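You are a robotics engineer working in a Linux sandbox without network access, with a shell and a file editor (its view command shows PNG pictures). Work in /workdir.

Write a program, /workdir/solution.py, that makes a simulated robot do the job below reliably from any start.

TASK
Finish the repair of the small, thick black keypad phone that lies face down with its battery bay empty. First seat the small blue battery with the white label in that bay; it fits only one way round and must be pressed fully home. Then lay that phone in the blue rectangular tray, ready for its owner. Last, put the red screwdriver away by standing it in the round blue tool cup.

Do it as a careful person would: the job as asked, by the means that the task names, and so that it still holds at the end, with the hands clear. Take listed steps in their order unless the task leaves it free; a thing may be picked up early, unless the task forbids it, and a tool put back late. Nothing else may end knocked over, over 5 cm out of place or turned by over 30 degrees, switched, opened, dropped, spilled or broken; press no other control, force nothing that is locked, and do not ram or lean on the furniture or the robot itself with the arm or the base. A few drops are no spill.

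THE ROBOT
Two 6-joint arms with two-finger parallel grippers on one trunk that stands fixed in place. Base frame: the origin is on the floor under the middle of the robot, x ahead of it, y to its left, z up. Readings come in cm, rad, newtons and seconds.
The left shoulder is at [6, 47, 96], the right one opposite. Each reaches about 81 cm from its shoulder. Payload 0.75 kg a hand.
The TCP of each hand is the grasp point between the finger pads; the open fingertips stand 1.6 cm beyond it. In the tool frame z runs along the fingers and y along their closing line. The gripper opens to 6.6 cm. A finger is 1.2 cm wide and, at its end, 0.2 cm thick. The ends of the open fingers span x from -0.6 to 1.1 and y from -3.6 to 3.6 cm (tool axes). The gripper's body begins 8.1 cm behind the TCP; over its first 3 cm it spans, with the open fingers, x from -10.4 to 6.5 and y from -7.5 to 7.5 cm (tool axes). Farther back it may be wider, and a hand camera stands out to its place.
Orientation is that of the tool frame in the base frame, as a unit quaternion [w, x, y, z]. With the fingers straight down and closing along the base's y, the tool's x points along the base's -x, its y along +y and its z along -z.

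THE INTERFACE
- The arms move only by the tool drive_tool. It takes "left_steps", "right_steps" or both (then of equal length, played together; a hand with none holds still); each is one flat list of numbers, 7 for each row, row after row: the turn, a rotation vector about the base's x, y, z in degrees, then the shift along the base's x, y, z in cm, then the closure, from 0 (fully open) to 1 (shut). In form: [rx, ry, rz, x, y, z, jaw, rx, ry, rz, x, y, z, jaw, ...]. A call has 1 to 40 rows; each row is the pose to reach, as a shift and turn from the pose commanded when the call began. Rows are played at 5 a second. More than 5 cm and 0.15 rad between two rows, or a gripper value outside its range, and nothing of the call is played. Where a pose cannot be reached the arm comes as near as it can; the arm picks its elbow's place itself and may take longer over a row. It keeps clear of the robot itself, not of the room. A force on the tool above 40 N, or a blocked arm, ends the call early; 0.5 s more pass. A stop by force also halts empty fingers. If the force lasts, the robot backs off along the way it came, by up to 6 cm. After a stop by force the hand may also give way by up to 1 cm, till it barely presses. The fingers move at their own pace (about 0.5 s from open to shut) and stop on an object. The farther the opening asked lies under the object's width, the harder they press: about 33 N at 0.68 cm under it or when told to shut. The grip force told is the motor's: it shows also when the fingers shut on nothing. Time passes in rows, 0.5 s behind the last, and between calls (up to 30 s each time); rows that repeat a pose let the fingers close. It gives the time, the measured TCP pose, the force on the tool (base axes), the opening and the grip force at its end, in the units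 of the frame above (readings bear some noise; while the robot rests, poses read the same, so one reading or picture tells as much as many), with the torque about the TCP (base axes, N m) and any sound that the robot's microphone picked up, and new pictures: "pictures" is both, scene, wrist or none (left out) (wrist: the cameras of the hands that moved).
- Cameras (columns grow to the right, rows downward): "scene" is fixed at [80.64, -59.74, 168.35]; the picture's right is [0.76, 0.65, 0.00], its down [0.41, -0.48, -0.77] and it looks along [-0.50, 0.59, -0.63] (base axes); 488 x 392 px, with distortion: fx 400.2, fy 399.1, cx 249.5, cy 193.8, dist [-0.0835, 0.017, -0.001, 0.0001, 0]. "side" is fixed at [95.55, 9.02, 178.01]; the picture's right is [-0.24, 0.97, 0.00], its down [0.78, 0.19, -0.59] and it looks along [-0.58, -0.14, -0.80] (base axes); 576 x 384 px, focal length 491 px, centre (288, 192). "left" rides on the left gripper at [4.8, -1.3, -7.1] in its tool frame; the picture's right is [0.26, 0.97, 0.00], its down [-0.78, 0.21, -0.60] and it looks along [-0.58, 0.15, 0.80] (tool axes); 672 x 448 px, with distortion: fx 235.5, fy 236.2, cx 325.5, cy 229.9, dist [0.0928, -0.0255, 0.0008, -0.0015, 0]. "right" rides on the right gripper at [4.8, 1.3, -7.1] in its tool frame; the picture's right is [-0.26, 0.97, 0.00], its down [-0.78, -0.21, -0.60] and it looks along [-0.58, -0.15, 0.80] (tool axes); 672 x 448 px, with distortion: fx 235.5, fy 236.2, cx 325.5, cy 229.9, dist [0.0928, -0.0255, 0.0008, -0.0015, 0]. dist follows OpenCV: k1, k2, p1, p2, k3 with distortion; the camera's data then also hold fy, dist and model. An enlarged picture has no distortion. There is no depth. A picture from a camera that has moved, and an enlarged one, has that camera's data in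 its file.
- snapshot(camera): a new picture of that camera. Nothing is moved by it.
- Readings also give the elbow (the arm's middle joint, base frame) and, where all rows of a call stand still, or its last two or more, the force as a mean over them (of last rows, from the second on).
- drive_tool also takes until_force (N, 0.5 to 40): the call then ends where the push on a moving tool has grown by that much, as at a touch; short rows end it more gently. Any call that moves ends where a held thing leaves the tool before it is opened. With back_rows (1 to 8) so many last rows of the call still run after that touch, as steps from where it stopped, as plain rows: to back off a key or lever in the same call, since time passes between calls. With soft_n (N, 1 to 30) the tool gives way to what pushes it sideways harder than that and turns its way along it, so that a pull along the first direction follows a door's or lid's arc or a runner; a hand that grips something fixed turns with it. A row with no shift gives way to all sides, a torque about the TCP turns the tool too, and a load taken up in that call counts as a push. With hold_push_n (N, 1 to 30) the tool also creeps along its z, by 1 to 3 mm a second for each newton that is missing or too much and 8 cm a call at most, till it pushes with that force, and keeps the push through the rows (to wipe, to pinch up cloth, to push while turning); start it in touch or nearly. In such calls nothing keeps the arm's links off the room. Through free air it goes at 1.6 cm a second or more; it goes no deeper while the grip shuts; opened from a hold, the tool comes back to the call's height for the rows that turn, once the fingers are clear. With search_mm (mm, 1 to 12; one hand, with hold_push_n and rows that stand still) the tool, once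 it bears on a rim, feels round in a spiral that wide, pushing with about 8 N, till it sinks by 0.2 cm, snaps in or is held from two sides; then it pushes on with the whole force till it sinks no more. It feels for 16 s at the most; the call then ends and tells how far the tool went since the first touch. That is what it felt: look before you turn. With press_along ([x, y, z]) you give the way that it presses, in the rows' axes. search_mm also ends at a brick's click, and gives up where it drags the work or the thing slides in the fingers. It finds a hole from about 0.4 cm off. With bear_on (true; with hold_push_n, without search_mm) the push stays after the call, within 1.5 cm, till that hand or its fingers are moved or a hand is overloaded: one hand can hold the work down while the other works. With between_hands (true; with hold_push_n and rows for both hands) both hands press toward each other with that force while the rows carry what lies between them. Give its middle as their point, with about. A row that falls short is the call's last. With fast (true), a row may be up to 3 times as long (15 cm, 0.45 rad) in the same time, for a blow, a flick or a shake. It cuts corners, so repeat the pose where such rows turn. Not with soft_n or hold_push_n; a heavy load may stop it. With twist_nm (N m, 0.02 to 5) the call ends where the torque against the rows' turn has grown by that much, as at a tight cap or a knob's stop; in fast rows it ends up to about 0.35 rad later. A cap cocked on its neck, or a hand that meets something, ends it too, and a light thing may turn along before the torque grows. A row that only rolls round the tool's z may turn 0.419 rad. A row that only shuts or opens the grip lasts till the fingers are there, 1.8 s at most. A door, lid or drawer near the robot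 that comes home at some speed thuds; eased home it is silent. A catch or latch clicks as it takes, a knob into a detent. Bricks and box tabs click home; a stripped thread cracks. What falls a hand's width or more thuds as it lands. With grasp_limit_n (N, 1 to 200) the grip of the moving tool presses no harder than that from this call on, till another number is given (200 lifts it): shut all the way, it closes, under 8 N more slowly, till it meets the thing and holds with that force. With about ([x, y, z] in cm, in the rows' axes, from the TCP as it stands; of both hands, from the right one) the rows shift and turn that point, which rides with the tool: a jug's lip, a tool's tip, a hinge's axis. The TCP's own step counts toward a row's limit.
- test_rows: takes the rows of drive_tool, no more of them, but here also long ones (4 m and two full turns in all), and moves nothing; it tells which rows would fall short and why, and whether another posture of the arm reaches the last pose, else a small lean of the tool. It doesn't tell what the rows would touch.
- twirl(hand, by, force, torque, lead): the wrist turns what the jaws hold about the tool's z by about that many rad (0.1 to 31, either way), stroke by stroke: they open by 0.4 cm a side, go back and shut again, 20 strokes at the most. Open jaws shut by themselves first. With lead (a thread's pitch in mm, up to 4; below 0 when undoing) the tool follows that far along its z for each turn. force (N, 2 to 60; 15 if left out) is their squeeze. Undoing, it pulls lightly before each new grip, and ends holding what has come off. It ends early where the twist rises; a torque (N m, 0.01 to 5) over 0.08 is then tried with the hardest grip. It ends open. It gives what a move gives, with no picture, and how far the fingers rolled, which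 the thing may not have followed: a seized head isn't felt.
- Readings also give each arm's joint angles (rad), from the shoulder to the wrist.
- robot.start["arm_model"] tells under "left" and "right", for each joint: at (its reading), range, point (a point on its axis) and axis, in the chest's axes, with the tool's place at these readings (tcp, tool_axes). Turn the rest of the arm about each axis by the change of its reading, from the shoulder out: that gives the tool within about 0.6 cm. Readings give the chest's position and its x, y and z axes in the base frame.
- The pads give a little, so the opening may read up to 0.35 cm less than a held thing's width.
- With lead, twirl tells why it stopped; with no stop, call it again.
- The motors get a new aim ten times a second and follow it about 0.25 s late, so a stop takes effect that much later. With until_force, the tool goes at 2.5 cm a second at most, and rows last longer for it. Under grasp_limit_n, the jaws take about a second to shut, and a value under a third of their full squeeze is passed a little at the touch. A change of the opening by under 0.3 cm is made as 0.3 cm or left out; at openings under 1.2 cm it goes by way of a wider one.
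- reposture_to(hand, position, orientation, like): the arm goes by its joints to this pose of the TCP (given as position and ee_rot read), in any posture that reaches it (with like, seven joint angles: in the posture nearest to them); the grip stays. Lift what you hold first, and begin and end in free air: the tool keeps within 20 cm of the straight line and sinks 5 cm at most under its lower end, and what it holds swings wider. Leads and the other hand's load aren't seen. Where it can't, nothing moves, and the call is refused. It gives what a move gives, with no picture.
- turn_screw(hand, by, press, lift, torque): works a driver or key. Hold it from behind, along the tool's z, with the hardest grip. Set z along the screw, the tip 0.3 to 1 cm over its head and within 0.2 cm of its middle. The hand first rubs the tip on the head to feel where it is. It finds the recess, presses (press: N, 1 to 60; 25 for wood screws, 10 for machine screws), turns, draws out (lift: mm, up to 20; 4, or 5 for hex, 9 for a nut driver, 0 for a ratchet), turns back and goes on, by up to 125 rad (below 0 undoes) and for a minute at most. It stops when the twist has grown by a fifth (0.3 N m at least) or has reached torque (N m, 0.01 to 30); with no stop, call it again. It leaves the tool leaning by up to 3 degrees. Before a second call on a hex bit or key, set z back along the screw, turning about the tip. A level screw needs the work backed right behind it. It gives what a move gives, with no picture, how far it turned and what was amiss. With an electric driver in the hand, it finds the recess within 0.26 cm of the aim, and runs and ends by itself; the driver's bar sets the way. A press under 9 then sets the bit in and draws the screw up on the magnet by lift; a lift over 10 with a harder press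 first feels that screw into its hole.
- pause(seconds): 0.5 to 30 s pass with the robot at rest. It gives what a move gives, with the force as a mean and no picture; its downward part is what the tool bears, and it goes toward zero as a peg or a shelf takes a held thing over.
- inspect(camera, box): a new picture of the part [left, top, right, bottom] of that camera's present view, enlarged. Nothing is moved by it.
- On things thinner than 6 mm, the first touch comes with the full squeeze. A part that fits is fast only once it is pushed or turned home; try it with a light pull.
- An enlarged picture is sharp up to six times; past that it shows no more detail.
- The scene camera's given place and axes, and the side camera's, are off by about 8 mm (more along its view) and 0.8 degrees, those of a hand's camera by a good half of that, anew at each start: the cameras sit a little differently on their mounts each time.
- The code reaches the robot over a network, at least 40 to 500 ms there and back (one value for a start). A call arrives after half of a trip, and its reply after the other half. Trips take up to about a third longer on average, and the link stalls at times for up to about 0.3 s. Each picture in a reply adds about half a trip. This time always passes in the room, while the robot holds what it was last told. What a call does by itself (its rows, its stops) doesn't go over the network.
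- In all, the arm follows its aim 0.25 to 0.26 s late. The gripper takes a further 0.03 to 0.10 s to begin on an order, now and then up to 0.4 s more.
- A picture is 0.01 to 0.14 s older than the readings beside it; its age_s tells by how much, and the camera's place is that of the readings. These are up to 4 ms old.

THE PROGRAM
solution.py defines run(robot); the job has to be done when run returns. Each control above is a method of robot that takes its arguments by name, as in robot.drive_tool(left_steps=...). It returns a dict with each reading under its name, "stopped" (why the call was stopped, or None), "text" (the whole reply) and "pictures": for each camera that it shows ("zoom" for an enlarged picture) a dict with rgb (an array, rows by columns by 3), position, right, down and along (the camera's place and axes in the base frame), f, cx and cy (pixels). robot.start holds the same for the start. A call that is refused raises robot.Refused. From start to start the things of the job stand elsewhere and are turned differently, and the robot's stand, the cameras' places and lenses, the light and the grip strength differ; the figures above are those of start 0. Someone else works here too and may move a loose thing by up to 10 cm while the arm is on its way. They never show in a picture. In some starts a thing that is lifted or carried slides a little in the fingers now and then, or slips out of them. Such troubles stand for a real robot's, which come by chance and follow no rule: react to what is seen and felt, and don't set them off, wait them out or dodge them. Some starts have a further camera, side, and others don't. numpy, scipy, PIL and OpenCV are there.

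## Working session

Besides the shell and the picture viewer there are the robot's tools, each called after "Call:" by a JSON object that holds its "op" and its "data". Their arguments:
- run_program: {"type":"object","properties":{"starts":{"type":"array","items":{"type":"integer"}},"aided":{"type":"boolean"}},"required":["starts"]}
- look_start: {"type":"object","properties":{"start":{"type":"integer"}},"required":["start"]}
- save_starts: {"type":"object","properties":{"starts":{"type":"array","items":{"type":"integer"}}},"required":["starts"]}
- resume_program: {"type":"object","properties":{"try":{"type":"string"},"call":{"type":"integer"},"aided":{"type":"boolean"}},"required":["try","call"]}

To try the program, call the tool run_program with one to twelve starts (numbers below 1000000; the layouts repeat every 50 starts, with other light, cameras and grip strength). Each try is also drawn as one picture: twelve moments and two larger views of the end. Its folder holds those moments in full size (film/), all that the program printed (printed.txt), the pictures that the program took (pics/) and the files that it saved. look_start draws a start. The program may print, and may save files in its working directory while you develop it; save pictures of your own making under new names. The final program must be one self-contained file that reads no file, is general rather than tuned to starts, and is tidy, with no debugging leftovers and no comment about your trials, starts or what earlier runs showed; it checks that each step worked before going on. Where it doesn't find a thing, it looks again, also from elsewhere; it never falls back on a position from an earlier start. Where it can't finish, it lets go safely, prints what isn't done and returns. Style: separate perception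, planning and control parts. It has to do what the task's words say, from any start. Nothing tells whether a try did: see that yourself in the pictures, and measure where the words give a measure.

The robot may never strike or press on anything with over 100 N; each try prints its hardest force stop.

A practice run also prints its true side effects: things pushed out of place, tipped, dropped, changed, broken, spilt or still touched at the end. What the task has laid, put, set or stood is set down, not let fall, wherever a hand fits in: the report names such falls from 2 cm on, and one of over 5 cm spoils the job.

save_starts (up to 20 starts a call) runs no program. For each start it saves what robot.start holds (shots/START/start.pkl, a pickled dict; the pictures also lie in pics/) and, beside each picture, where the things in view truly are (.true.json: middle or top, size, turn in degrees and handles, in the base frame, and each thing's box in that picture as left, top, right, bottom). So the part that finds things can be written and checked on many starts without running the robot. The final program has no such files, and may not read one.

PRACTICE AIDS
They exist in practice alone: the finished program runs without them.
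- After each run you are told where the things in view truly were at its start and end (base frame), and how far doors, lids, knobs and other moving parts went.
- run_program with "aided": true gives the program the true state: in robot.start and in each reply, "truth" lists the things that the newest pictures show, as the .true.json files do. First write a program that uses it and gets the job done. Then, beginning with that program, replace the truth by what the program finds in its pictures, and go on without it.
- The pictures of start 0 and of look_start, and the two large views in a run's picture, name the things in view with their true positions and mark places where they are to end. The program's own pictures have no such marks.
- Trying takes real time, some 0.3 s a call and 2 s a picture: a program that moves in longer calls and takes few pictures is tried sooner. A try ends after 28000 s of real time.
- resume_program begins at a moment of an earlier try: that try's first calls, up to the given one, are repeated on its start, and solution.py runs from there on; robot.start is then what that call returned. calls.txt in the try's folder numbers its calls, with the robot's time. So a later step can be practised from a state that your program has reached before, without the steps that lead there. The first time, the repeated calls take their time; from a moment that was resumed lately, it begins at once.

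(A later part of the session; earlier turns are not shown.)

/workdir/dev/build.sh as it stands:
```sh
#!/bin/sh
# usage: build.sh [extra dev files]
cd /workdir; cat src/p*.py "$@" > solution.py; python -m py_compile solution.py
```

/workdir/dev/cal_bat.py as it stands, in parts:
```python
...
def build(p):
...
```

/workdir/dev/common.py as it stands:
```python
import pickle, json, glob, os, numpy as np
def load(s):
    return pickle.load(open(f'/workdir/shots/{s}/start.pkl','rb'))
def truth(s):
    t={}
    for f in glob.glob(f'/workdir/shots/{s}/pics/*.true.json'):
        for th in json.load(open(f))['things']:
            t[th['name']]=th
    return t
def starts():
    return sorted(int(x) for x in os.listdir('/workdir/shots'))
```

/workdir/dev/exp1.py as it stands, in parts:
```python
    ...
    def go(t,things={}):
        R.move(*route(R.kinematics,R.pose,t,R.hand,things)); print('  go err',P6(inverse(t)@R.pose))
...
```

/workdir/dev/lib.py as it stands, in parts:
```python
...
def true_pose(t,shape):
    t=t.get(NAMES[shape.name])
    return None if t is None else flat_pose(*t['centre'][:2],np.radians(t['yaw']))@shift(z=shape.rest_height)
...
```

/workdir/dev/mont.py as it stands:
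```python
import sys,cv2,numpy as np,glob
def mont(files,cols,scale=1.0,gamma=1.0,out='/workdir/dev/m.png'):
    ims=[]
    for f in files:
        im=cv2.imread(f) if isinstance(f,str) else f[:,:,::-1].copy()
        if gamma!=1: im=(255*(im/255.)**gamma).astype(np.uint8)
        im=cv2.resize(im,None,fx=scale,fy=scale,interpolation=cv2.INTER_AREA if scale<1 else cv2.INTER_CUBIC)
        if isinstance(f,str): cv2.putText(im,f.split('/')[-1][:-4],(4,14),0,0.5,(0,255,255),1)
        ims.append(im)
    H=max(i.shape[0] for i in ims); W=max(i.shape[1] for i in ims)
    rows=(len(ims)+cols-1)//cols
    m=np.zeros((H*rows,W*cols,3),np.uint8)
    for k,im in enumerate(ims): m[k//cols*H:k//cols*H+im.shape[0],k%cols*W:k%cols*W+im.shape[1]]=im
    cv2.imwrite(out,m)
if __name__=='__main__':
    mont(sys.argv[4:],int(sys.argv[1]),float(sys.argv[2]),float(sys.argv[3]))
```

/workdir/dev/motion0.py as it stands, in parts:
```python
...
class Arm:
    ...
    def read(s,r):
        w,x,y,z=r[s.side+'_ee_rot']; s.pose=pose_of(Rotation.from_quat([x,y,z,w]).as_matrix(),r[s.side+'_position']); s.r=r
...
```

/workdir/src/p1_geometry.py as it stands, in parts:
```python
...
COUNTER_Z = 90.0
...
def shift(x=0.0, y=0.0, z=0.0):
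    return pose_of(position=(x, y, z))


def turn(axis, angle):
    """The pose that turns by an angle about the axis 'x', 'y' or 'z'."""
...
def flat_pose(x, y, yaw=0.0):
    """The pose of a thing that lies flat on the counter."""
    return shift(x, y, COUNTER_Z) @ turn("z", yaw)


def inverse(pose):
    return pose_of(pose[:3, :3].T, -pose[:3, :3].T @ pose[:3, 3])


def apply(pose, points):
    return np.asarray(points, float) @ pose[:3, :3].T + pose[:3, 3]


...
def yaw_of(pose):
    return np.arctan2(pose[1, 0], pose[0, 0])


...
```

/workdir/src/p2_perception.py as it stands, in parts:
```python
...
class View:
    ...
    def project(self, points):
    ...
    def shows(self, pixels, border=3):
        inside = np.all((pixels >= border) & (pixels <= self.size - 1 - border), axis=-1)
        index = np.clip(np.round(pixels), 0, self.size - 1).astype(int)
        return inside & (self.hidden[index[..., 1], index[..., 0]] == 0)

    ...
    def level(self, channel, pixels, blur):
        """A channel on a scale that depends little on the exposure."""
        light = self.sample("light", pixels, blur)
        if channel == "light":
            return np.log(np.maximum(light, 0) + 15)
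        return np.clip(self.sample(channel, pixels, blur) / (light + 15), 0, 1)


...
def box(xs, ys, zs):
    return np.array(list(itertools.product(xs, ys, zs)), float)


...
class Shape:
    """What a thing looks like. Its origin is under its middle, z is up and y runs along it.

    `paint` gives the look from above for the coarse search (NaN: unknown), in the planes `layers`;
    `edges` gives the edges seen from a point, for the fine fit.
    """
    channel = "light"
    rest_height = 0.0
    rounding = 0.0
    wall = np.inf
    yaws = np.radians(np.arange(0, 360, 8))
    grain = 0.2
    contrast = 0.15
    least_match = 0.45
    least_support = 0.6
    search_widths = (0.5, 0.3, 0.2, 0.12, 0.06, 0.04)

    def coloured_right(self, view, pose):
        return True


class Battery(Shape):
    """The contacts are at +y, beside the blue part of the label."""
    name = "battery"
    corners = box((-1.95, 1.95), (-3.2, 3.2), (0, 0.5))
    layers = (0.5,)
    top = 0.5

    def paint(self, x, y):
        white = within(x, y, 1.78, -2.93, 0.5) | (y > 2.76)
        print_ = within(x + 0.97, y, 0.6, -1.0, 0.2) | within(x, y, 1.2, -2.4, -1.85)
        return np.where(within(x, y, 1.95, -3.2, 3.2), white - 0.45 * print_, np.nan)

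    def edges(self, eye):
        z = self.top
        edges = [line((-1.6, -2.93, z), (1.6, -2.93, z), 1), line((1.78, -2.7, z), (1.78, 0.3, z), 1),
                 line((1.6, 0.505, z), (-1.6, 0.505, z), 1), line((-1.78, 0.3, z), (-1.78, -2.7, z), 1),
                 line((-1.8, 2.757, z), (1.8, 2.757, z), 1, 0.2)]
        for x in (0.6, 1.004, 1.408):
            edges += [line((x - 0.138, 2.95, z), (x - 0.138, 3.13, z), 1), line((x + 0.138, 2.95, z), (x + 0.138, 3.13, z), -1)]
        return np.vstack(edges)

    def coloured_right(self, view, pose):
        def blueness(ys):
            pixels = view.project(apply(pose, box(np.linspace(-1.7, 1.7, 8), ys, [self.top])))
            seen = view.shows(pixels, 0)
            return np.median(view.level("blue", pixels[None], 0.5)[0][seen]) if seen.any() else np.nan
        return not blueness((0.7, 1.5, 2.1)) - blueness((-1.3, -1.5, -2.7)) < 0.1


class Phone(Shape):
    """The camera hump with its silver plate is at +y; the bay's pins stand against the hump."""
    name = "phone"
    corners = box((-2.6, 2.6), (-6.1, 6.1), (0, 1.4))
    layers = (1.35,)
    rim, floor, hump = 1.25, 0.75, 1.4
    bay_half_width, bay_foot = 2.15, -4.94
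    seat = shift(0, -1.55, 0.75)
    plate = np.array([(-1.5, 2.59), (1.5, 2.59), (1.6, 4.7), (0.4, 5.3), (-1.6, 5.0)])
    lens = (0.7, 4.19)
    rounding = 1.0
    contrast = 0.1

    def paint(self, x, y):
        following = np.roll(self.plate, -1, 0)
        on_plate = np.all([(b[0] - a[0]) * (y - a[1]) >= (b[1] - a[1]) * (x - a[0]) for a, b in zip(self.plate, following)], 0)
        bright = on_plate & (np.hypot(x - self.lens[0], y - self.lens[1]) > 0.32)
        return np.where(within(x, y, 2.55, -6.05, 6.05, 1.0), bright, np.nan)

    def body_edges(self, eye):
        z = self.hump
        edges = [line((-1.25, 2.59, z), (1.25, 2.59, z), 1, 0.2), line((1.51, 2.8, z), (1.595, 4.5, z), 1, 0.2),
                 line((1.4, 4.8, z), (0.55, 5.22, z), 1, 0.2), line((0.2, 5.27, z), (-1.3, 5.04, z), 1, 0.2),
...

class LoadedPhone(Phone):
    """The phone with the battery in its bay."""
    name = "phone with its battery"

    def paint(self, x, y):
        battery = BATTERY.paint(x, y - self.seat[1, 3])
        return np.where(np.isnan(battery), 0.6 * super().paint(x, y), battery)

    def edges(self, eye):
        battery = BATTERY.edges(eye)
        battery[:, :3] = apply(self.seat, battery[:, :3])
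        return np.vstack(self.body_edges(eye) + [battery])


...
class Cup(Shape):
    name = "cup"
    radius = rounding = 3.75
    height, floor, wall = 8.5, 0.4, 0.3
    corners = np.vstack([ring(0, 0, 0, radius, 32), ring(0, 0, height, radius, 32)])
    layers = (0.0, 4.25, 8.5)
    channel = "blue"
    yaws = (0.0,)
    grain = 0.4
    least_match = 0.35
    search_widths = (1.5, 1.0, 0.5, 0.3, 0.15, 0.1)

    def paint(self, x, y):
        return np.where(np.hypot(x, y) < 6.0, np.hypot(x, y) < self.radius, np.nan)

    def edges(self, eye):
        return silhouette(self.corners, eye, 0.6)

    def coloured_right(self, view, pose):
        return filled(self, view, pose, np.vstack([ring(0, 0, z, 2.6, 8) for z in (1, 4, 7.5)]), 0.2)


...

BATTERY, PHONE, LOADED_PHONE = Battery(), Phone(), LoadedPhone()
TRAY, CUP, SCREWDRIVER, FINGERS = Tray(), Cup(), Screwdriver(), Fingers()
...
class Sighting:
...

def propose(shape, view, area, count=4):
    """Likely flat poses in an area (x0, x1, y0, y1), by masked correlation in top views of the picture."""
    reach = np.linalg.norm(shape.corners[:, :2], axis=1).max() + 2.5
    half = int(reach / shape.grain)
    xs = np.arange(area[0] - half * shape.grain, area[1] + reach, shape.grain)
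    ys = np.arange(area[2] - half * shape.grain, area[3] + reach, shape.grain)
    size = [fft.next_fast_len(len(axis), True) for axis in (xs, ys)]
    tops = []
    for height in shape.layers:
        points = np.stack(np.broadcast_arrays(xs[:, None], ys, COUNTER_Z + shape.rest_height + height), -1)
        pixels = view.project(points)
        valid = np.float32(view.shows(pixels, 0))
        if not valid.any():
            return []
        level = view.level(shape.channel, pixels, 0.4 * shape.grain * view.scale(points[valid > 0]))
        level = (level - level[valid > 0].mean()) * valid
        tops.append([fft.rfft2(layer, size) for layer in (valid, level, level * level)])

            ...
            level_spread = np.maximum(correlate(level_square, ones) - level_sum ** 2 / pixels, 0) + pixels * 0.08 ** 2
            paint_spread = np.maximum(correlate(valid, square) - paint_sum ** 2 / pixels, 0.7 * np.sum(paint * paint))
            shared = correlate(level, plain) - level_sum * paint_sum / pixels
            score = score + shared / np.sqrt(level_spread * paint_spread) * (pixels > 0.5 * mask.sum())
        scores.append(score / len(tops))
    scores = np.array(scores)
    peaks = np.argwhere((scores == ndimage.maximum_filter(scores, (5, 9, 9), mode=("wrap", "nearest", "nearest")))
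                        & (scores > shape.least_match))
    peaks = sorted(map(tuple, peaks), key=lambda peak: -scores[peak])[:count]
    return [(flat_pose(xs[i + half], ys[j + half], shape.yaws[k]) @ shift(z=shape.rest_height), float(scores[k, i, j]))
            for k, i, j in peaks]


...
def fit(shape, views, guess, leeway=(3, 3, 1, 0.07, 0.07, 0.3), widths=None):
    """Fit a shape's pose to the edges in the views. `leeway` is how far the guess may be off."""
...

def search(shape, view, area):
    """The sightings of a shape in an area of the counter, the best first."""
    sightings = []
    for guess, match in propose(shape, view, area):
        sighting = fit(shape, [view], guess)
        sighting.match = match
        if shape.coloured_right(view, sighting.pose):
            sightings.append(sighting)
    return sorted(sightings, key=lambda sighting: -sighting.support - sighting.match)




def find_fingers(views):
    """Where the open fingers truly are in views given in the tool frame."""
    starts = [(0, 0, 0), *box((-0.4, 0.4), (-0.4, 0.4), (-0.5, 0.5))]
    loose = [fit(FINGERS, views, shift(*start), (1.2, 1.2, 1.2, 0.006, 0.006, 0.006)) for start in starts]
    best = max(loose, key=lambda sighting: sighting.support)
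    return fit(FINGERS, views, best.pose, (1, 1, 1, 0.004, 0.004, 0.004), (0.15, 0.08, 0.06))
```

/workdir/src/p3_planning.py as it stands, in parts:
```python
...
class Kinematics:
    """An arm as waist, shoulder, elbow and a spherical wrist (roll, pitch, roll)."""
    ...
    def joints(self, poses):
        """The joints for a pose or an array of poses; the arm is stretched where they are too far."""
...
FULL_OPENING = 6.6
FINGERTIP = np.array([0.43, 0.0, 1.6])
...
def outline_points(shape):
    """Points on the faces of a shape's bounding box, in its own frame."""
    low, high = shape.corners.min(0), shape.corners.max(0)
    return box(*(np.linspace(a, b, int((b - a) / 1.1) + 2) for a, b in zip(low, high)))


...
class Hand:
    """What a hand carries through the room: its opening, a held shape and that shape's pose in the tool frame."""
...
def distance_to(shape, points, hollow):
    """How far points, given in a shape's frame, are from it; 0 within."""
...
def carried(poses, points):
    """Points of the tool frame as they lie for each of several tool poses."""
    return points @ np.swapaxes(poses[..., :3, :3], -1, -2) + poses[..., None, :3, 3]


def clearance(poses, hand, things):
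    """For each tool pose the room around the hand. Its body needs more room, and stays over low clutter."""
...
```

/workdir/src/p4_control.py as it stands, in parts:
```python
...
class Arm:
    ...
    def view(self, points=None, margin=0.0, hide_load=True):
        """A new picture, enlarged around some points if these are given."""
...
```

View /workdir/dev/m.png

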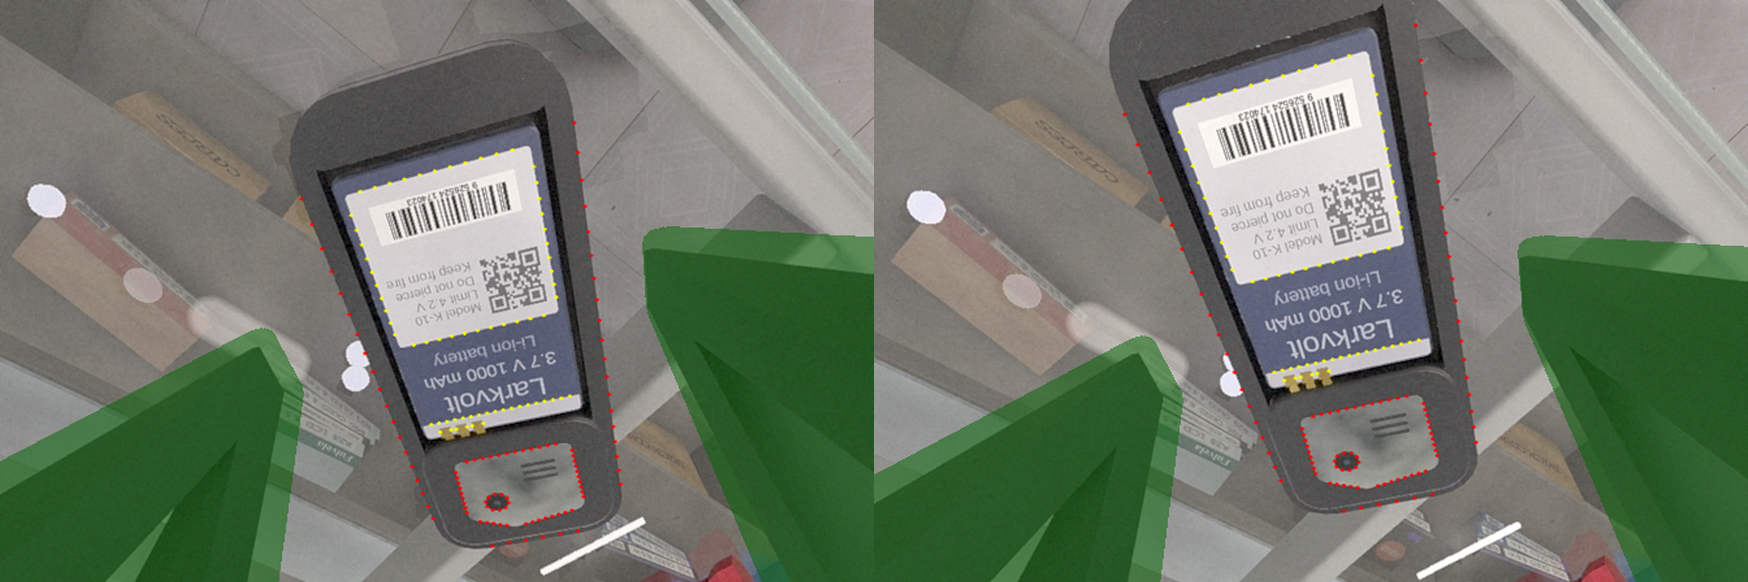

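```bash
cd /workdir
python - <<'E'
p='src/p2_perception.py'; s=open(p).read()
s=s.replace('''    corners = box((-2.6, 2.6), (-6.1, 6.1), (0, 1.4))
    layers = (1.35,)
    rim, floor, hump = 1.25, 0.75, 1.4''','''    corners = box((-2.6, 2.6), (-6.1, 6.1), (0, 1.5))
    layers = (1.5,)
    rim, floor, hump = 1.41, 0.91, 1.56''')
s=s.replace("seat = shift(0, -1.55, 0.75)","seat = shift(0, -1.48, 0.87)")
s=s.replace("def propose(shape, view, area, count=4):","def propose(shape, view, area, lift):")
s=s.replace("COUNTER_Z + shape.rest_height + height), -1)","COUNTER_Z + shape.rest_height + lift + height), -1)")
s=s.replace("key=lambda peak: -scores[peak])[:count]","key=lambda peak: -scores[peak])[:shape.proposals]")
s=s.replace("@ shift(z=shape.rest_height), float(scores[k, i, j]))","@ shift(z=shape.rest_height + lift), float(scores[k, i, j]))")
s=s.replace("    least_match = 0.45\n","    proposals = 5\n    least_match = 0.45\n")
s=s.replace("    rounding = 1.0\n    contrast = 0.1\n","    rounding = 1.0\n    contrast = 0.1\n    proposals = 20\n    least_support = 0.7\n")
s=s.replace("    top = 0.5\n","    top = 0.5\n    least_support = 0.75\n")
s=s.replace("    least_match = 0.35\n","    least_match, least_support = 0.35, 0.5\n")
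a=s.index('def search('); b=s.index('def find_fingers')
s=s[:a]+'''def search(shape, view, area, lift=0.0):
    """The sightings of a shape that lies so far over an area of the counter, the best first."""
    sightings = []
    for guess, match in propose(shape, view, area, lift):
        sighting = fit(shape, [view], guess)
        sighting.match = match
        if shape.coloured_right(view, sighting.pose):
            sightings.append(sighting)
    return sorted(sightings, key=lambda sighting: -sighting.support - sighting.match)


def around(pose, distance):
    x, y = pose[:2, 3]
    return x - distance, x + distance, y - distance, y + distance


def convincing(shape, sighting):
    return sighting.support >= shape.least_support and sighting.seen > 0.25


def recognise(shape, view, guess, doubt):
    """A convincing sighting of a thing that is expected within `doubt` of a pose, or None."""
    angle = 0.02 + 0.03 * doubt
    best = fit(shape, [view], guess, (doubt + 0.3, doubt + 0.3, 0.2 + 0.4 * doubt, angle, angle, 3 * angle))
    if not shape.coloured_right(view, best.pose):
        best.support = 0.0
    if best.support < 0.88:
        lift = guess[2, 3] - COUNTER_Z - shape.rest_height
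        for sighting in search(shape, view, around(guess, doubt + 2.0), lift):
            if sighting.support > best.support + 0.05 and sighting.seen > 0.25:
                best = sighting
    return best if convincing(shape, best) else None


def recognise_held(shape, view, guess):
    """A convincing sighting of a thing in the fingers, which may have slid or swung a little, or None."""
    best = Sighting(guess, 0.0, 0.0)
    for along, swing in itertools.product((0, 0.6, -0.6, 1.2, -1.2), (0, 0.2, -0.2)):
        sighting = fit(shape, [view], guess @ shift(y=along) @ turn("x", swing), (0.2, 0.6, 0.4, 0.2, 0.04, 0.04))
        if sighting.support > best.support + 0.05:
            best = sighting
        if best.support > 0.88:
            break
    return best if best.support >= shape.least_support else None


def battery_in_phone(view, phone):
    """The battery's pose against its seat, from a view of the phone near this pose; None if unseen."""
    battery = recognise(BATTERY, view, phone @ PHONE.seat, 1.0)
    body = fit(PHONE_BACK, [view], phone, (0.5, 0.5, 0.3, 0.03, 0.03, 0.1))
    if battery is None or body.support < 0.5:
        return None
    return inverse(body.pose @ PHONE.seat) @ battery.pose


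def red_in_cup(view, cup):
    """The area of red within the cup's mouth, in cm^2."""
    steps = np.arange(-3.3, 3.35, 0.1)
    points = box(steps, steps, [CUP.height])
    pixels = view.project(apply(cup, points[np.hypot(*points[:, :2].T) < 3.3]))
    return 0.01 * np.sum((view.level("red", pixels[None], 0.5)[0] > 0.4) & view.shows(pixels, 0))


'''+s[b:]
s=s.replace('''class LoadedPhone(Phone):''','''class PhoneBack(Phone):
    """The phone without its bay, for when something may lie on that."""

    def edges(self, eye):
        return np.vstack(self.body_edges(eye))


class LoadedPhone(Phone):''')
s=s.replace("BATTERY, PHONE, LOADED_PHONE = Battery(), Phone(), LoadedPhone()","BATTERY, PHONE, PHONE_BACK, LOADED_PHONE = Battery(), Phone(), PhoneBack(), LoadedPhone()")
open(p,'w').write(s)
E
cat >> src/p3_planning.py <<'E'


# ---------------------------------------------------------------- planning: holds, goals and detours

@dataclass
class Handling:
    """How a thing is gripped: its width, the opening to come with, where along it, and how low the fingertips go."""
    width: float
    opening: float
    places: tuple
    depth: float
    tilt_cost: float


PHONE_HANDLING = Handling(5.2, FULL_OPENING, (-0.2, -1.5, -3.0), 0.3, 1.5)
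HANDLING = {BATTERY: Handling(3.9, 5.2, (0.0, -1.5, 1.5), 0.1, 5.0), PHONE: PHONE_HANDLING, LOADED_PHONE: PHONE_HANDLING,
            SCREWDRIVER: Handling(0.9, 3.0, (-3.8, -4.4, -2.8, -1.3), 0.05 - SCREWDRIVER.rest_height, 0.5)}


def hold_at(y, depth, yaw, tilt):
    """A tool pose in a thing's frame, with the fingertips' lower corner at a depth. The camera's side goes down by `tilt`."""
    return shift(0, y, depth + 0.55 * abs(np.sin(tilt))) @ turn("z", yaw) @ turn("y", np.pi - tilt) @ shift(*-FINGERTIP)


def holds_of(shape):
    """The ways to grip a thing across, and what each costs."""
    handling = HANDLING[shape]
    choices = list(itertools.product(handling.places, (np.pi / 2, -np.pi / 2), np.radians(np.arange(-30, 40, 6))))
    holds = [hold_at(y, handling.depth, yaw, tilt) for y, yaw, tilt in choices]
    return np.array(holds), np.array([0.5 * abs(y - handling.places[0]) + handling.tilt_cost * tilt ** 2 for y, _, tilt in choices])


@dataclass
class Destination:
    """Where a thing may go: poses in the frame of a base (None: the room), their costs, and the way down to them."""
    base: Shape
    poses: np.ndarray
    costs: np.ndarray
    rise: float

    def goals(self, things):
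        return things[self.base] @ self.poses if self.base else self.poses


def standing_in_cup():
    choices = list(itertools.product(np.radians(np.arange(0, 360, 12)), np.radians((-14, -7, 0, 7, 14, 21)), (0.7, 1.4)))
    upright = turn("z", np.pi / 2) @ turn("x", -np.pi / 2) @ shift(y=-SCREWDRIVER.tip)
    poses = [turn("z", heading) @ shift(-4 * np.tan(lean), 0, CUP.floor + drop) @ turn("y", lean) @ upright
             for heading, lean, drop in choices]
    return Destination(CUP, np.array(poses), np.array([8 * (lean - 0.08) ** 2 + drop for _, lean, drop in choices]), 9.0)


def on_counter(pose):
    return Destination(None, pose[None], np.zeros(1), 2.5)


IN_BAY = Destination(PHONE, PHONE.seat[None], np.zeros(1), 2.5)
IN_TRAY = Destination(TRAY, np.array([shift(z=TRAY.floor) @ turn("z", yaw) for yaw in (0, np.pi)]), np.zeros(2), 4.3)
IN_CUP = standing_in_cup()


@dataclass
class Transfer:
    """A thing's way in one grip: the tool's pose in its frame, and its last pose in the frame of the destination's base."""
    arm: object
    hold: np.ndarray
    goal: np.ndarray
    cost: float


def reach_costs(arm, poses, holds, rise, slack=1.0):
    """The cost of being at a thing and over it, for each of its poses (rows) and each hold (columns)."""
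    tools = poses[:, None] @ holds
    return arm.strain(tools, slack) + 0.5 * arm.strain(shift(z=rise) @ tools, max(slack, 1.3))


def crowding(tools, hand, things, least):
    """The cost of little room for tool poses and the way down to them."""
    room = np.min([clearance(shift(z=rise) @ tools, hand, things) for rise in (0, 1.5, 4)], 0)
    return np.where(room < least, np.inf, 0.4 * np.maximum(2.5 - room, 0) ** 2)


def without(things, *shapes):
    return {shape: pose for shape, pose in things.items() if shape not in shapes}


def beside(shape, things):
    """The other things, without one that the thing lies on."""
    others = without(things, shape)
    if shape is BATTERY and things[shape][2, 3] > COUNTER_Z + 0.4:
        others.pop(PHONE, None)
    return others


def plan_transfer(arms, shape, destination, things):
    """The cheapest way to bring a thing to a destination in one grip, or None. A held thing keeps its grip."""
    handling, plans = HANDLING[shape], []
    holder = [arm for arm in arms if arm.hand.load is shape]
    for arm in holder or arms:
        if holder:
            holds, costs, first = inverse(arm.hand.grip)[None], np.zeros(1), arm.pose[None]
        else:
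            holds, costs = holds_of(shape)
            first = things[shape] @ holds
            costs = costs + reach_costs(arm, things[shape][None], holds, 3.0)[0]
            costs = costs + crowding(first, Hand(handling.opening), beside(shape, things), 0.3)
        goals = destination.goals(things)
        costs = costs + destination.costs[:, None] + reach_costs(arm, goals, holds, destination.rise, 1.35 if holder else 1.0)
        costs = costs + 0.05 * np.abs(arm.kinematics.joints(goals[:, None] @ holds) - arm.kinematics.joints(first)).sum(-1)
        order = np.argsort(costs, axis=None)[:600]
        rows, columns = np.unravel_index(order[np.isfinite(costs.flat[order])], costs.shape)
        if len(rows):
            others = without(things, shape, PHONE if destination is IN_BAY else None)
            tools = goals[rows] @ holds[columns]
            totals = costs[rows, columns] + crowding(tools, Hand(handling.width + 0.5), others, 0.05 if holder else 0.2)
            best = np.argmin(totals)
            plans.append(Transfer(arm, holds[columns[best]], destination.poses[rows[best]], totals[best]))
    return min((plan for plan in plans if np.isfinite(plan.cost)), key=lambda plan: plan.cost, default=None)


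def rough_costs(arms, shape, starts, goals, rise):
    """By reach alone, the cost of a transfer from each start, or to each goal if there is but one start."""
    holds, costs = holds_of(shape)
    holds, costs = holds[:len(holds) // len(HANDLING[shape].places)], costs[:len(holds) // len(HANDLING[shape].places)]
    best = np.inf
    for arm in arms:
        there = reach_costs(arm, goals, holds, rise)
        both = costs + reach_costs(arm, starts, holds, 3.0) + (there if len(starts) == 1 else there.min(0))
        best = np.minimum(best, both.min(1))
    return best


def free_spots(shape, things, ground):
    """Flat poses with room around them, within the part of the counter where things have lain."""
    hull = cv2.convexHull(np.float32(ground))
    low, high = np.min(ground, 0), np.max(ground, 0)
    points = [point for point in itertools.product(np.arange(low[0], high[0], 2.0), np.arange(low[1], high[1], 2.0))
              if cv2.pointPolygonTest(hull, point, True) > 1.0]
    spots = [flat_pose(x, y, yaw) @ shift(z=shape.rest_height) for x, y in points for yaw in np.radians(np.arange(0, 360, 15))]
    outline = outline_points(shape)
    outline = outline[outline[:, 2] == outline[:, 2].min()]
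    spots = np.array([spot for spot in spots if all(cv2.pointPolygonTest(hull, tuple(end), True) > -1.0
                                                    for end in apply(spot, [(0, -6, 0), (0, 6, 0)])[:, :2])]).reshape(-1, 4, 4)
    room = np.full(len(spots), 10.0)
    for other, pose in without(things, shape).items():
        room = np.minimum(room, distance_to(other, apply(inverse(pose), carried(spots, outline)), False).min(-1))
    return spots[room > 2.0], 0.3 * np.maximum(4.0 - room[room > 2.0], 0)


def onward_cost(arms, shape, things):
    """What the transfers cost that are still to come and that depend on where a thing lies."""
    if shape is PHONE:
        seating, laying = plan_transfer(arms, BATTERY, IN_BAY, things), plan_transfer(arms, PHONE, IN_TRAY, things)
        return (seating.cost if seating else np.inf) + (laying.cost if laying else 8.0)
    plan = plan_transfer(arms, shape, DESTINATIONS[shape], things)
    return plan.cost if plan else np.inf


def plan_detour(arms, shape, things, ground):
    """The best free spot to bring a thing to first, and what the whole then costs."""
    spots, costs = free_spots(shape, things, ground)
    if not len(spots):
        return None, np.inf
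    start, destination = things[shape], DESTINATIONS[shape]
    costs = costs + 0.03 * np.linalg.norm((spots - start)[:, :2, 3], axis=1)
    rough = costs + rough_costs(arms, shape, start[None], spots, 2.5)
    onward = rough_costs(arms, shape, spots, destination.goals(things), destination.rise)
    if shape is PHONE:
        onward = np.minimum(onward, 8.0) + rough_costs(arms, BATTERY, things[BATTERY][None], spots @ PHONE.seat, 2.5)
    best = (None, np.inf)
    for rank, index in enumerate(np.argsort(rough + onward)[:120]):
        if not np.isfinite(rough[index] + onward[index]) or rank >= 15 and best[0] is not None:
            break
        first = plan_transfer(arms, shape, on_counter(spots[index]), things)
        total = first.cost + costs[index] + onward_cost(arms, shape, {**things, shape: spots[index]}) if first else np.inf
        if total < best[1]:
            best = (spots[index], total)
    return best


DESTINATIONS = {BATTERY: IN_BAY, PHONE: IN_TRAY, LOADED_PHONE: IN_TRAY, SCREWDRIVER: IN_CUP}
E
cat > dev/t_plan.py <<'E'
from lib import *
from common import *
class A:
    def __init__(s,start,side): s.side=side; s.kinematics=Kinematics(start,side); s.hand=Hand()
    def strain(s,p,slack=1.0): return s.kinematics.strain(p,slack)
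def desc(p):
    if p is None: return 'none'
    h=p.hold; tip=apply(h,FINGERTIP); tilt=-np.degrees(np.arcsin(h[2,0]))
    return '%s %.1f y%.1f t%.0f'%(p.arm.side[0],p.cost,tip[1],tilt)
def layout(s):
    t=truth(s); T={sh:true_pose(t,sh) for sh in (BATTERY,PHONE,TRAY,CUP,SCREWDRIVER)}
    if T[BATTERY] is None: T[BATTERY]=flat_pose(49,-13,-np.pi/2)
    return T
if __name__=='__main__':
  d=load(0); arms=[A(d,x) for x in ('left','right')]
  for s in range(int(sys.argv[1]),int(sys.argv[2])):
    T=layout(s); t0=time.time()
    ground=np.vstack([apply(p,sh.corners)[:,:2] for sh,p in T.items() if sh is not CUP])
    out='%d: '%s
    direct=onward_cost(arms,PHONE,T); spot,c=plan_detour(arms,PHONE,T,ground)
    out+='direct %.1f detour %.1f '%(direct,c)
    if c+1<direct:
        out+='[%s to (%.0f,%.0f,%.0f)] '%(desc(plan_transfer(arms,PHONE,on_counter(spot),T)),*spot[:2,3],np.degrees(yaw_of(spot))); T[PHONE]=spot
    out+='bat[%s] pho[%s] '%(desc(plan_transfer(arms,BATTERY,IN_BAY,T)),desc(plan_transfer(arms,PHONE,IN_TRAY,T)))
    T=without(T,PHONE,BATTERY)
    direct=onward_cost(arms,SCREWDRIVER,T); spot,c=plan_detour(arms,SCREWDRIVER,T,ground)
    out+='| direct %.1f detour %.1f '%(direct,c)
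    if c+1.5<direct:
        out+='[%s to (%.0f,%.0f,%.0f)] '%(desc(plan_transfer(arms,SCREWDRIVER,on_counter(spot),T)),*spot[:2,3],np.degrees(yaw_of(spot))); T[SCREWDRIVER]=spot
    p=plan_transfer(arms,SCREWDRIVER,IN_CUP,T)
    out+='scr[%s]'%desc(p)
    if p: out+=' tool %.0f'%np.degrees(np.arccos(-(p.goal@p.hold)[2,2]))
    print(out,'%.0fs'%(time.time()-t0),flush=True)
E
cd dev; (OMP_NUM_THREADS=1 python t_plan.py 0 25 > /tmp/a.txt & OMP_NUM_THREADS=1 python t_plan.py 25 50 > /tmp/b.txt; wait); cat /tmp/a.txt /tmp/b.txt
```

```text
0: direct 2.1 detour 2.0 bat[r 0.1 y0.0 t6] pho[l 2.0 y-0.2 t-12] | direct 1.3 detour 1.2 scr[l 1.3 y-3.8 t-18] tool 65 4s
1: direct 3.0 detour 2.9 bat[r 0.2 y0.0 t0] pho[r 2.8 y-0.2 t30] | direct 3.4 detour 1.9 [r 0.1 y-3.8 t-12 to (42,-11,45)] scr[r 1.7 y-4.4 t24] tool 66 4s
2: direct 8.1 detour 2.3 [r 0.1 y-0.2 t0 to (33,-3,-135)] bat[r 0.1 y0.0 t0] pho[l 1.8 y-0.2 t12] | direct 4.2 detour 1.4 [l 0.2 y-3.8 t18 to (37,5,-60)] scr[l 1.1 y-3.8 t30] tool 53 4s
3: direct 2.1 detour 2.2 bat[r 0.2 y0.0 t6] pho[l 1.9 y-0.2 t12] | direct 1.1 detour 1.1 scr[l 1.1 y-3.8 t30] tool 53 4s
4: direct 4.0 detour 2.1 [r 0.0 y-0.2 t0 to (29,-4,-15)] bat[r 0.1 y0.0 t0] pho[l 1.8 y-0.2 t-12] | direct inf detour 5.0 [l 2.2 y-3.8 t-30 to (45,10,-30)] scr[l 2.7 y-4.4 t-6] tool 77 4s
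5: direct 2.7 detour 2.0 bat[r 0.1 y0.0 t0] pho[l 2.7 y-0.2 t-18] | direct 1.5 detour 1.5 scr[l 1.5 y-4.4 t-12] tool 71 4s
6: direct 6.0 detour 4.0 [l 0.6 y-0.2 t30 to (40,-3,15)] bat[r 0.4 y0.0 t12] pho[l 2.4 y-0.2 t24] | direct 4.0 detour 3.3 scr[l 4.0 y-4.4 t24] tool 66 4s
7: direct 2.7 detour 2.1 bat[r 0.1 y0.0 t0] pho[l 2.6 y-0.2 t-24] | direct 2.6 detour 6.3 scr[l 2.6 y-3.8 t36] tool 47 2s
8: direct 2.2 detour 2.1 bat[r 0.1 y0.0 t0] pho[l 2.0 y-0.2 t12] | direct 1.2 detour 1.4 scr[l 1.2 y-3.8 t24] tool 59 4s
9: direct 3.4 detour 2.6 bat[r 0.3 y0.0 t6] pho[l 3.1 y-0.2 t30] | direct inf detour inf scr[none] 4s
10: direct 4.7 detour 2.4 [r 0.1 y-0.2 t6 to (33,-2,-15)] bat[r 0.1 y0.0 t0] pho[l 1.8 y-0.2 t-12] | direct 1.2 detour 1.3 scr[l 1.2 y-3.8 t24] tool 59 4s
11: direct 2.3 detour 2.3 bat[r 0.1 y0.0 t0] pho[l 2.3 y-0.2 t18] | direct 3.2 detour 1.4 [l 0.3 y-3.8 t18 to (38,6,-60)] scr[l 1.1 y-3.8 t30] tool 53 4s
12: direct 8.1 detour 4.1 [r 0.2 y-0.2 t0 to (40,-9,-135)] bat[r 0.1 y0.0 t0] pho[l 3.1 y-0.2 t30] | direct inf detour 2.6 [r 1.2 y-3.8 t-30 to (42,-1,180)] scr[l 1.2 y-3.8 t24] tool 59 4s
13: direct 10.6 detour 4.0 [r 0.4 y-0.2 t18 to (42,-6,-165)] bat[r 0.7 y0.0 t-6] pho[l 2.8 y-0.2 t30] | direct 3.5 detour 3.2 scr[l 3.5 y-4.4 t-6] tool 77 4s
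14: direct 8.4 detour 2.6 [r 0.2 y-0.2 t-6 to (34,-4,30)] bat[r 0.1 y0.0 t0] pho[l 2.1 y-0.2 t18] | direct 1.3 detour 1.3 scr[l 1.3 y-3.8 t24] tool 59 4s
15: direct 1.9 detour 1.9 bat[r 0.1 y0.0 t0] pho[l 1.8 y-0.2 t12] | direct 4.7 detour 1.6 [l 0.2 y-3.8 t30 to (40,8,135)] scr[l 1.2 y-3.8 t24] tool 59 4s
16: direct 3.2 detour 2.0 [r 0.0 y-0.2 t0 to (28,-4,-15)] bat[r 0.1 y0.0 t0] pho[l 1.7 y-0.2 t-12] | direct 2.8 detour 2.5 scr[l 2.8 y-3.8 t24] tool 59 4s
17: direct inf detour 3.4 [l 0.4 y-0.2 t24 to (39,-4,30)] bat[r 0.3 y0.0 t6] pho[l 2.4 y-0.2 t24] | direct 3.1 detour 1.3 [l 0.1 y-3.8 t12 to (39,8,135)] scr[l 1.2 y-3.8 t24] tool 59 4s
18: direct 3.2 detour 2.7 bat[r 0.4 y0.0 t-6] pho[l 2.8 y-0.2 t-24] | direct 1.5 detour 1.3 scr[l 1.5 y-3.8 t24] tool 59 4s
19: direct 2.6 detour 2.1 bat[r 0.1 y0.0 t0] pho[l 2.5 y-0.2 t24] | direct 2.6 detour 1.8 scr[l 2.6 y-3.8 t-12] tool 64 4s
20: direct 2.5 detour 2.4 bat[r 0.1 y0.0 t0] pho[l 2.4 y-0.2 t18] | direct 1.1 detour 1.1 scr[l 1.1 y-3.8 t30] tool 53 4s
21: direct 3.3 detour 2.4 bat[r 0.1 y0.0 t0] pho[l 3.2 y-0.2 t30] | direct 3.3 detour 2.5 scr[l 3.3 y-4.4 t-6] tool 77 4s
22: direct 8.9 detour 3.0 [r 0.1 y-0.2 t12 to (39,-5,-165)] bat[r 0.2 y0.0 t-6] pho[l 2.5 y-0.2 t24] | direct inf detour 2.8 [l 0.7 y-3.8 t30 to (39,5,-60)] scr[l 1.9 y-4.4 t-12] tool 78 4s
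23: direct 2.5 detour 2.3 bat[r 0.7 y0.0 t18] pho[l 1.8 y-0.2 t12] | direct 1.0 detour 1.2 scr[l 1.0 y-3.8 t30] tool 53 4s
24: direct 3.8 detour 3.8 bat[r 0.6 y0.0 t-6] pho[l 3.2 y-0.2 t30] | direct 2.5 detour 1.2 scr[r 2.5 y-4.4 t-18] tool 72 4s
25: direct 8.3 detour 2.3 [r 0.1 y-0.2 t0 to (30,-4,-135)] bat[r 0.1 y0.0 t0] pho[l 1.8 y-0.2 t12] | direct 2.1 detour 3.0 scr[l 2.1 y-4.4 t36] tool 54 4s
26: direct 8.0 detour 2.8 [r 0.1 y-0.2 t0 to (33,-8,15)] bat[r 0.1 y0.0 t0] pho[l 2.5 y-0.2 t24] | direct 1.2 detour 1.3 scr[l 1.2 y-3.8 t24] tool 59 4s
27: direct inf detour 3.4 [l 0.6 y-0.2 t12 to (38,1,15)] bat[r 0.7 y0.0 t18] pho[l 1.8 y-0.2 t12] | direct 2.3 detour 1.3 scr[l 2.3 y-4.4 t0] tool 76 4s
28: direct 1.9 detour 1.8 bat[r 0.1 y0.0 t0] pho[l 1.8 y-0.2 t-12] | direct 1.8 detour 1.2 scr[l 1.8 y-4.4 t-6] tool 70 4s
29: direct 3.3 detour 2.3 [l 0.2 y-0.2 t12 to (34,-3,-135)] bat[r 0.1 y0.0 t0] pho[l 1.9 y-0.2 t12] | direct 1.7 detour 1.7 scr[l 1.7 y-3.8 t-18] tool 65 4s
30: direct 4.5 detour 2.1 [r 0.1 y-0.2 t0 to (32,-4,-150)] bat[r 0.1 y0.0 t0] pho[l 1.9 y-0.2 t12] | direct 2.8 detour 2.6 scr[l 2.8 y-3.8 t-24] tool 59 4s
31: direct 3.1 detour 2.1 bat[r 1.3 y0.0 t0] pho[l 1.8 y-0.2 t-12] | direct 4.9 detour 4.6 scr[l 4.9 y-3.8 t18] tool 65 4s
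32: direct 8.2 detour 2.8 [r 0.1 y-0.2 t12 to (39,-2,0)] bat[r 0.3 y0.0 t6] pho[l 2.2 y-0.2 t-18] | direct 2.2 detour 2.5 scr[l 2.2 y-3.8 t-18] tool 65 4s
33: direct 8.0 detour 2.6 [r 0.1 y-0.2 t0 to (32,-7,-120)] bat[r 0.1 y0.0 t0] pho[l 2.3 y-0.2 t-18] | direct 9.3 detour 3.5 [l 0.2 y-3.8 t30 to (38,-1,30)] scr[r 3.2 y-4.4 t-12] tool 85 4s
34: direct 3.8 detour 2.6 [r 0.3 y-0.2 t18 to (36,3,-15)] bat[r 0.4 y0.0 t12] pho[l 1.7 y-0.2 t-6] | direct 1.7 detour 1.4 scr[l 1.7 y-3.8 t-12] tool 64 4s
35: direct 8.1 detour 2.6 [r 0.1 y-0.2 t-6 to (35,-3,-165)] bat[r 0.2 y0.0 t-6] pho[l 2.0 y-0.2 t12] | direct 6.9 detour 1.5 [r 0.2 y-3.8 t24 to (43,-1,-90)] scr[l 1.1 y-3.8 t30] tool 53 4s
36: direct 6.6 detour 4.6 [r 1.0 y-0.2 t-18 to (41,-8,30)] bat[r 0.1 y0.0 t0] pho[l 3.1 y-0.2 t30] | direct 3.0 detour 1.9 scr[l 3.0 y-4.4 t0] tool 76 4s
37: direct 2.6 detour 2.3 bat[r 0.1 y0.0 t0] pho[l 2.5 y-0.2 t24] | direct inf detour 4.1 [l 2.1 y-2.8 t36 to (44,12,-45)] scr[l 1.7 y-4.4 t-18] tool 72 4s
38: direct 2.6 detour 2.2 bat[r 0.8 y0.0 t12] pho[l 1.8 y-0.2 t12] | direct inf detour 1.6 [l 0.1 y-3.8 t24 to (42,9,-45)] scr[l 1.3 y-3.8 t-24] tool 59 4s
39: direct 2.8 detour 2.8 bat[r 0.3 y0.0 t6] pho[r 2.5 y-0.2 t24] | direct 1.2 detour 1.3 scr[l 1.2 y-3.8 t24] tool 59 4s
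40: direct inf detour 3.5 [l 0.6 y-0.2 t30 to (40,2,0)] bat[r 0.8 y0.0 t18] pho[l 1.8 y-0.2 t-12] | direct inf detour 3.2 [l 1.0 y-3.8 t-30 to (50,18,-30)] scr[l 2.1 y-4.4 t-12] tool 78 3s
41: direct 2.8 detour 2.2 bat[r 0.1 y0.0 t0] pho[l 2.7 y-0.2 t30] | direct 2.8 detour 1.5 scr[l 2.8 y-4.4 t0] tool 76 4s
42: direct 3.8 detour 2.7 [r 0.1 y-0.2 t0 to (32,-8,-135)] bat[r 0.1 y0.0 t0] pho[l 2.4 y-0.2 t24] | direct inf detour 2.4 [l 0.8 y-3.8 t30 to (34,-6,30)] scr[r 1.2 y-3.8 t24] tool 59 4s
43: direct 2.8 detour 2.9 bat[r 0.1 y0.0 t0] pho[l 2.7 y-0.2 t30] | direct 1.7 detour 1.7 scr[l 1.7 y-4.4 t24] tool 66 4s
44: direct 3.4 detour 2.4 [l 0.3 y-0.2 t18 to (33,-2,15)] bat[r 0.1 y0.0 t0] pho[l 1.8 y-0.2 t12] | direct 2.2 detour 1.3 scr[l 2.2 y-4.4 t0] tool 76 4s
45: direct 3.4 detour 2.1 [r 0.1 y-0.2 t0 to (27,-5,-15)] bat[r 0.1 y0.0 t0] pho[l 1.8 y-0.2 t-12] | direct 2.7 detour 3.1 scr[r 2.7 y-4.4 t-30] tool 67 4s
46: direct 2.9 detour 2.1 bat[r 1.3 y0.0 t-6] pho[l 1.7 y-0.2 t0] | direct 1.2 detour 1.2 scr[l 1.2 y-3.8 t-24] tool 59 4s
47: direct inf detour inf bat[none] pho[none] | direct inf detour 1.5 [l 0.4 y-3.8 t-18 to (38,11,-60)] scr[l 1.1 y-3.8 t30] tool 53 3s
48: direct 8.2 detour 2.3 [r 0.1 y-0.2 t0 to (30,-2,-15)] bat[r 0.1 y0.0 t0] pho[l 1.8 y-0.2 t-12] | direct 1.2 detour 1.4 scr[l 1.2 y-3.8 t-24] tool 59 4s
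49: direct 8.7 detour 4.1 [r 0.1 y-0.2 t0 to (37,-12,-150)] bat[r 0.1 y0.0 t0] pho[l 3.4 y-0.2 t30] | direct 1.2 detour 1.2 scr[l 1.2 y-3.8 t-24] tool 59 4s
```

```bash
cd /workdir; python - <<'E'
p='src/p3_planning.py'; s=open(p).read()
a=s.index('@dataclass\nclass Handling'); b=s.index('@dataclass\nclass Destination')
s=s[:a]+'''@dataclass
class Handling:
    """How a thing is gripped: its width, the opening to come with, where along it, and how low the fingertips go."""
    width: float
    opening: float
    places: tuple
    depth: float
    tilt_cost: float
    rolls: tuple = (0.0,)


PHONE_HANDLING = Handling(5.2, FULL_OPENING, (-0.2, -1.5, -3.0), 0.3, 1.5)
HANDLING = {BATTERY: Handling(3.9, 5.2, (0.0, -1.5, 1.5), 0.1, 5.0), PHONE: PHONE_HANDLING, LOADED_PHONE: PHONE_HANDLING,
            SCREWDRIVER: Handling(0.9, 2.4, (-3.8, -4.4, -2.8, -1.3), -0.5, 0.5, (0.0, 0.2, -0.2))}


def hold_at(y, depth, yaw, tilt):
    """A tool pose in a thing's frame, with the fingertips' lower corner at a depth. The camera's side goes down by `tilt`."""
    return shift(0, y, depth + 0.55 * abs(np.sin(tilt))) @ turn("z", yaw) @ turn("y", np.pi - tilt) @ shift(*-FINGERTIP)


def holds_of(shape, all_places=True):
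    """The ways to grip a thing across, and what each costs."""
    handling, holds, costs = HANDLING[shape], [], []
    for y, roll, yaw, tilt in itertools.product(handling.places[:None if all_places else 1], handling.rolls,
                                                (np.pi / 2, -np.pi / 2), np.radians(np.arange(-30, 40, 6))):
        holds.append(turn("y", roll) @ hold_at(y, handling.depth + 0.7 * abs(roll), yaw, tilt))
        costs.append(0.5 * abs(y - handling.places[0]) + handling.tilt_cost * tilt ** 2 + 10 * abs(roll))
    return np.array(holds), np.array(costs)


'''+s[b:]
s=s.replace('''    holds, costs = holds_of(shape)
    holds, costs = holds[:len(holds) // len(HANDLING[shape].places)], costs[:len(holds) // len(HANDLING[shape].places)]
''','''    holds, costs = holds_of(shape, all_places=False)
''')
s=s.replace("return np.where(room < least, np.inf, 0.4 * np.maximum(2.5 - room, 0) ** 2)","return np.where(room < least, np.inf, 0.8 / np.maximum(room, 0.1))")
s=s.replace('''    """Flat poses with room around them, within the part of the counter where things have lain."""
    hull = cv2.convexHull(np.float32(ground))
    low, high = np.min(ground, 0), np.max(ground, 0)
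''','''    """Flat poses with room around them, on the counter where things have lain or in front of that."""
    low, high = np.min(ground, 0), np.max(ground, 0)
    hull = cv2.convexHull(np.float32([*ground, low, (low[0], high[1])]))
''')
s=s.replace('''    rough = costs + rough_costs(arms, shape, start[None], spots, 2.5)
''','''    rough = costs + rough_costs(arms, shape, start[None], spots, 2.5)
''')
open(p,'w').write(s)
E
cd dev; (OMP_NUM_THREADS=1 python t_plan.py 0 12 > /tmp/a.txt & OMP_NUM_THREADS=1 python t_plan.py 38 50 > /tmp/b.txt; wait); cat /tmp/a.txt /tmp/b.txt
```

```text
0: direct 2.5 detour 2.7 bat[r 0.4 y0.0 t6] pho[l 2.1 y-0.2 t-12] | direct 1.8 detour 2.1 scr[l 1.8 y-3.8 t-18] tool 65 8s
1: direct 4.8 detour 5.1 bat[r 0.5 y0.0 t0] pho[r 4.4 y-0.2 t30] | direct 3.4 detour 2.5 scr[r 3.4 y-4.4 t6] tool 89 7s
2: direct 8.3 detour 2.8 [r 0.3 y-0.2 t0 to (33,-3,-120)] bat[r 0.3 y0.0 t0] pho[l 2.0 y-0.2 t-12] | direct 5.4 detour 2.5 [l 0.7 y-3.8 t18 to (37,5,-60)] scr[l 1.6 y-3.8 t-18] tool 65 8s
3: direct 2.5 detour 2.8 bat[r 0.5 y0.0 t6] pho[l 2.0 y-0.2 t12] | direct 1.6 detour 1.9 scr[l 1.6 y-3.8 t-18] tool 65 8s
4: direct 5.5 detour 2.7 [r 0.3 y-0.2 t0 to (31,-4,-120)] bat[r 0.3 y0.0 t0] pho[l 1.9 y-0.2 t-12] | direct 6.4 detour 5.9 scr[l 6.4 y-4.4 t6] tool 89 8s
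5: direct 3.2 detour 2.6 bat[r 0.3 y0.0 t0] pho[l 2.9 y-0.2 t-12] | direct 1.8 detour 2.3 scr[l 1.8 y-3.8 t-12] tool 71 8s
6: direct 7.8 detour 4.7 [l 1.2 y-0.2 t30 to (32,-5,0)] bat[r 0.6 y0.0 t6] pho[l 2.5 y-0.2 t-12] | direct 3.9 detour 3.3 scr[l 3.9 y-4.4 t24] tool 66 8s
7: direct 4.2 detour 2.7 [r 0.3 y-0.2 t0 to (31,-2,-105)] bat[r 0.3 y0.0 t0] pho[l 1.9 y-0.2 t12] | direct 2.9 detour 5.5 scr[l 2.9 y-3.8 t36] tool 47 9s
8: direct 2.5 detour 2.7 bat[r 0.3 y0.0 t0] pho[l 2.2 y-0.2 t12] | direct 1.7 detour 2.2 scr[l 1.7 y-3.8 t-18] tool 65 9s
9: direct 5.1 detour 2.9 [r 0.4 y-0.2 t12 to (35,0,-15)] bat[r 0.4 y0.0 t6] pho[l 1.9 y-0.2 t-12] | direct 5.9 detour 5.0 scr[l 5.9 y-4.4 t12] tool 88 8s
10: direct 6.8 detour 3.1 [r 0.5 y-0.2 t0 to (29,-2,-15)] bat[r 0.3 y0.0 t0] pho[l 1.9 y-0.2 t-6] | direct 1.8 detour 2.4 scr[l 1.8 y-3.8 t24] tool 59 9s
11: direct 3.1 detour 2.9 bat[r 0.4 y0.0 t0] pho[l 2.8 y-0.2 t18] | direct 3.3 detour 2.3 scr[l 3.3 y-4.4 t6] tool 82 9s
38: direct 3.1 detour 2.8 bat[r 1.1 y0.0 t12] pho[l 2.0 y-0.2 t12] | direct 5.5 detour 2.5 [l 0.6 y-3.8 t24 to (42,9,-45)] scr[l 1.7 y-3.8 t-18] tool 65 7s
39: direct 4.2 detour 3.6 bat[r 0.6 y0.0 t6] pho[r 3.6 y-1.5 t18] | direct 1.7 detour 2.1 scr[l 1.7 y-3.8 t-18] tool 65 8s
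40: direct inf detour 3.9 [l 1.1 y-0.2 t30 to (34,0,-15)] bat[r 0.4 y0.0 t6] pho[l 1.9 y-0.2 t-12] | direct 5.0 detour 4.3 scr[l 5.0 y-4.4 t0] tool 83 8s
41: direct 4.6 detour 2.9 [r 0.3 y-0.2 t0 to (29,-4,-135)] bat[r 0.3 y0.0 t0] pho[l 2.0 y-0.2 t12] | direct 2.9 detour 2.1 scr[l 2.9 y-4.4 t0] tool 76 8s
42: direct 5.6 detour 3.6 [r 0.4 y-0.2 t-6 to (28,-8,-150)] bat[r 0.4 y0.0 t0] pho[l 2.5 y-0.2 t12] | direct 8.0 detour 3.2 [l 1.2 y-3.8 t30 to (34,-6,30)] scr[r 1.6 y-3.8 t-18] tool 65 9s
43: direct 4.7 detour 4.6 bat[r 0.4 y0.0 t0] pho[l 4.3 y-0.2 t30] | direct 2.1 detour 2.3 scr[l 2.1 y-3.8 t24] tool 66 8s
44: direct 3.8 detour 3.1 bat[r 1.7 y0.0 t-18] pho[l 2.2 y-0.2 t-12] | direct 2.5 detour 2.2 scr[l 2.5 y-4.4 t0] tool 76 8s
45: direct 4.8 detour 2.7 [r 0.3 y-0.2 t0 to (27,-3,-15)] bat[r 0.3 y0.0 t0] pho[l 1.8 y-0.2 t-6] | direct 3.3 detour 4.0 scr[r 3.3 y-3.8 t-30] tool 67 9s
46: direct 3.3 detour 2.6 bat[r 1.5 y0.0 t-6] pho[l 1.8 y-0.2 t0] | direct 1.6 detour 1.9 scr[l 1.6 y-3.8 t-18] tool 65 9s
47: direct inf detour 5.2 [r 1.7 y-0.2 t36 to (34,-5,-165)] bat[r 0.6 y0.0 t-6] pho[l 2.5 y-0.2 t12] | direct 3.3 detour 2.5 scr[l 3.3 y-3.8 t0] tool 76 8s
48: direct 8.6 detour 2.9 [r 0.4 y-0.2 t0 to (30,-2,-15)] bat[r 0.3 y0.0 t0] pho[l 1.9 y-0.2 t-12] | direct 1.8 detour 2.6 scr[l 1.8 y-3.8 t-24] tool 59 8s
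49: direct 9.0 detour 6.0 [r 0.4 y-0.2 t6 to (35,-12,-150)] bat[r 0.4 y0.0 t0] pho[l 4.6 y-0.2 t30] | direct 1.6 detour 1.9 scr[r 1.6 y-3.8 t-18] tool 65 9s
```

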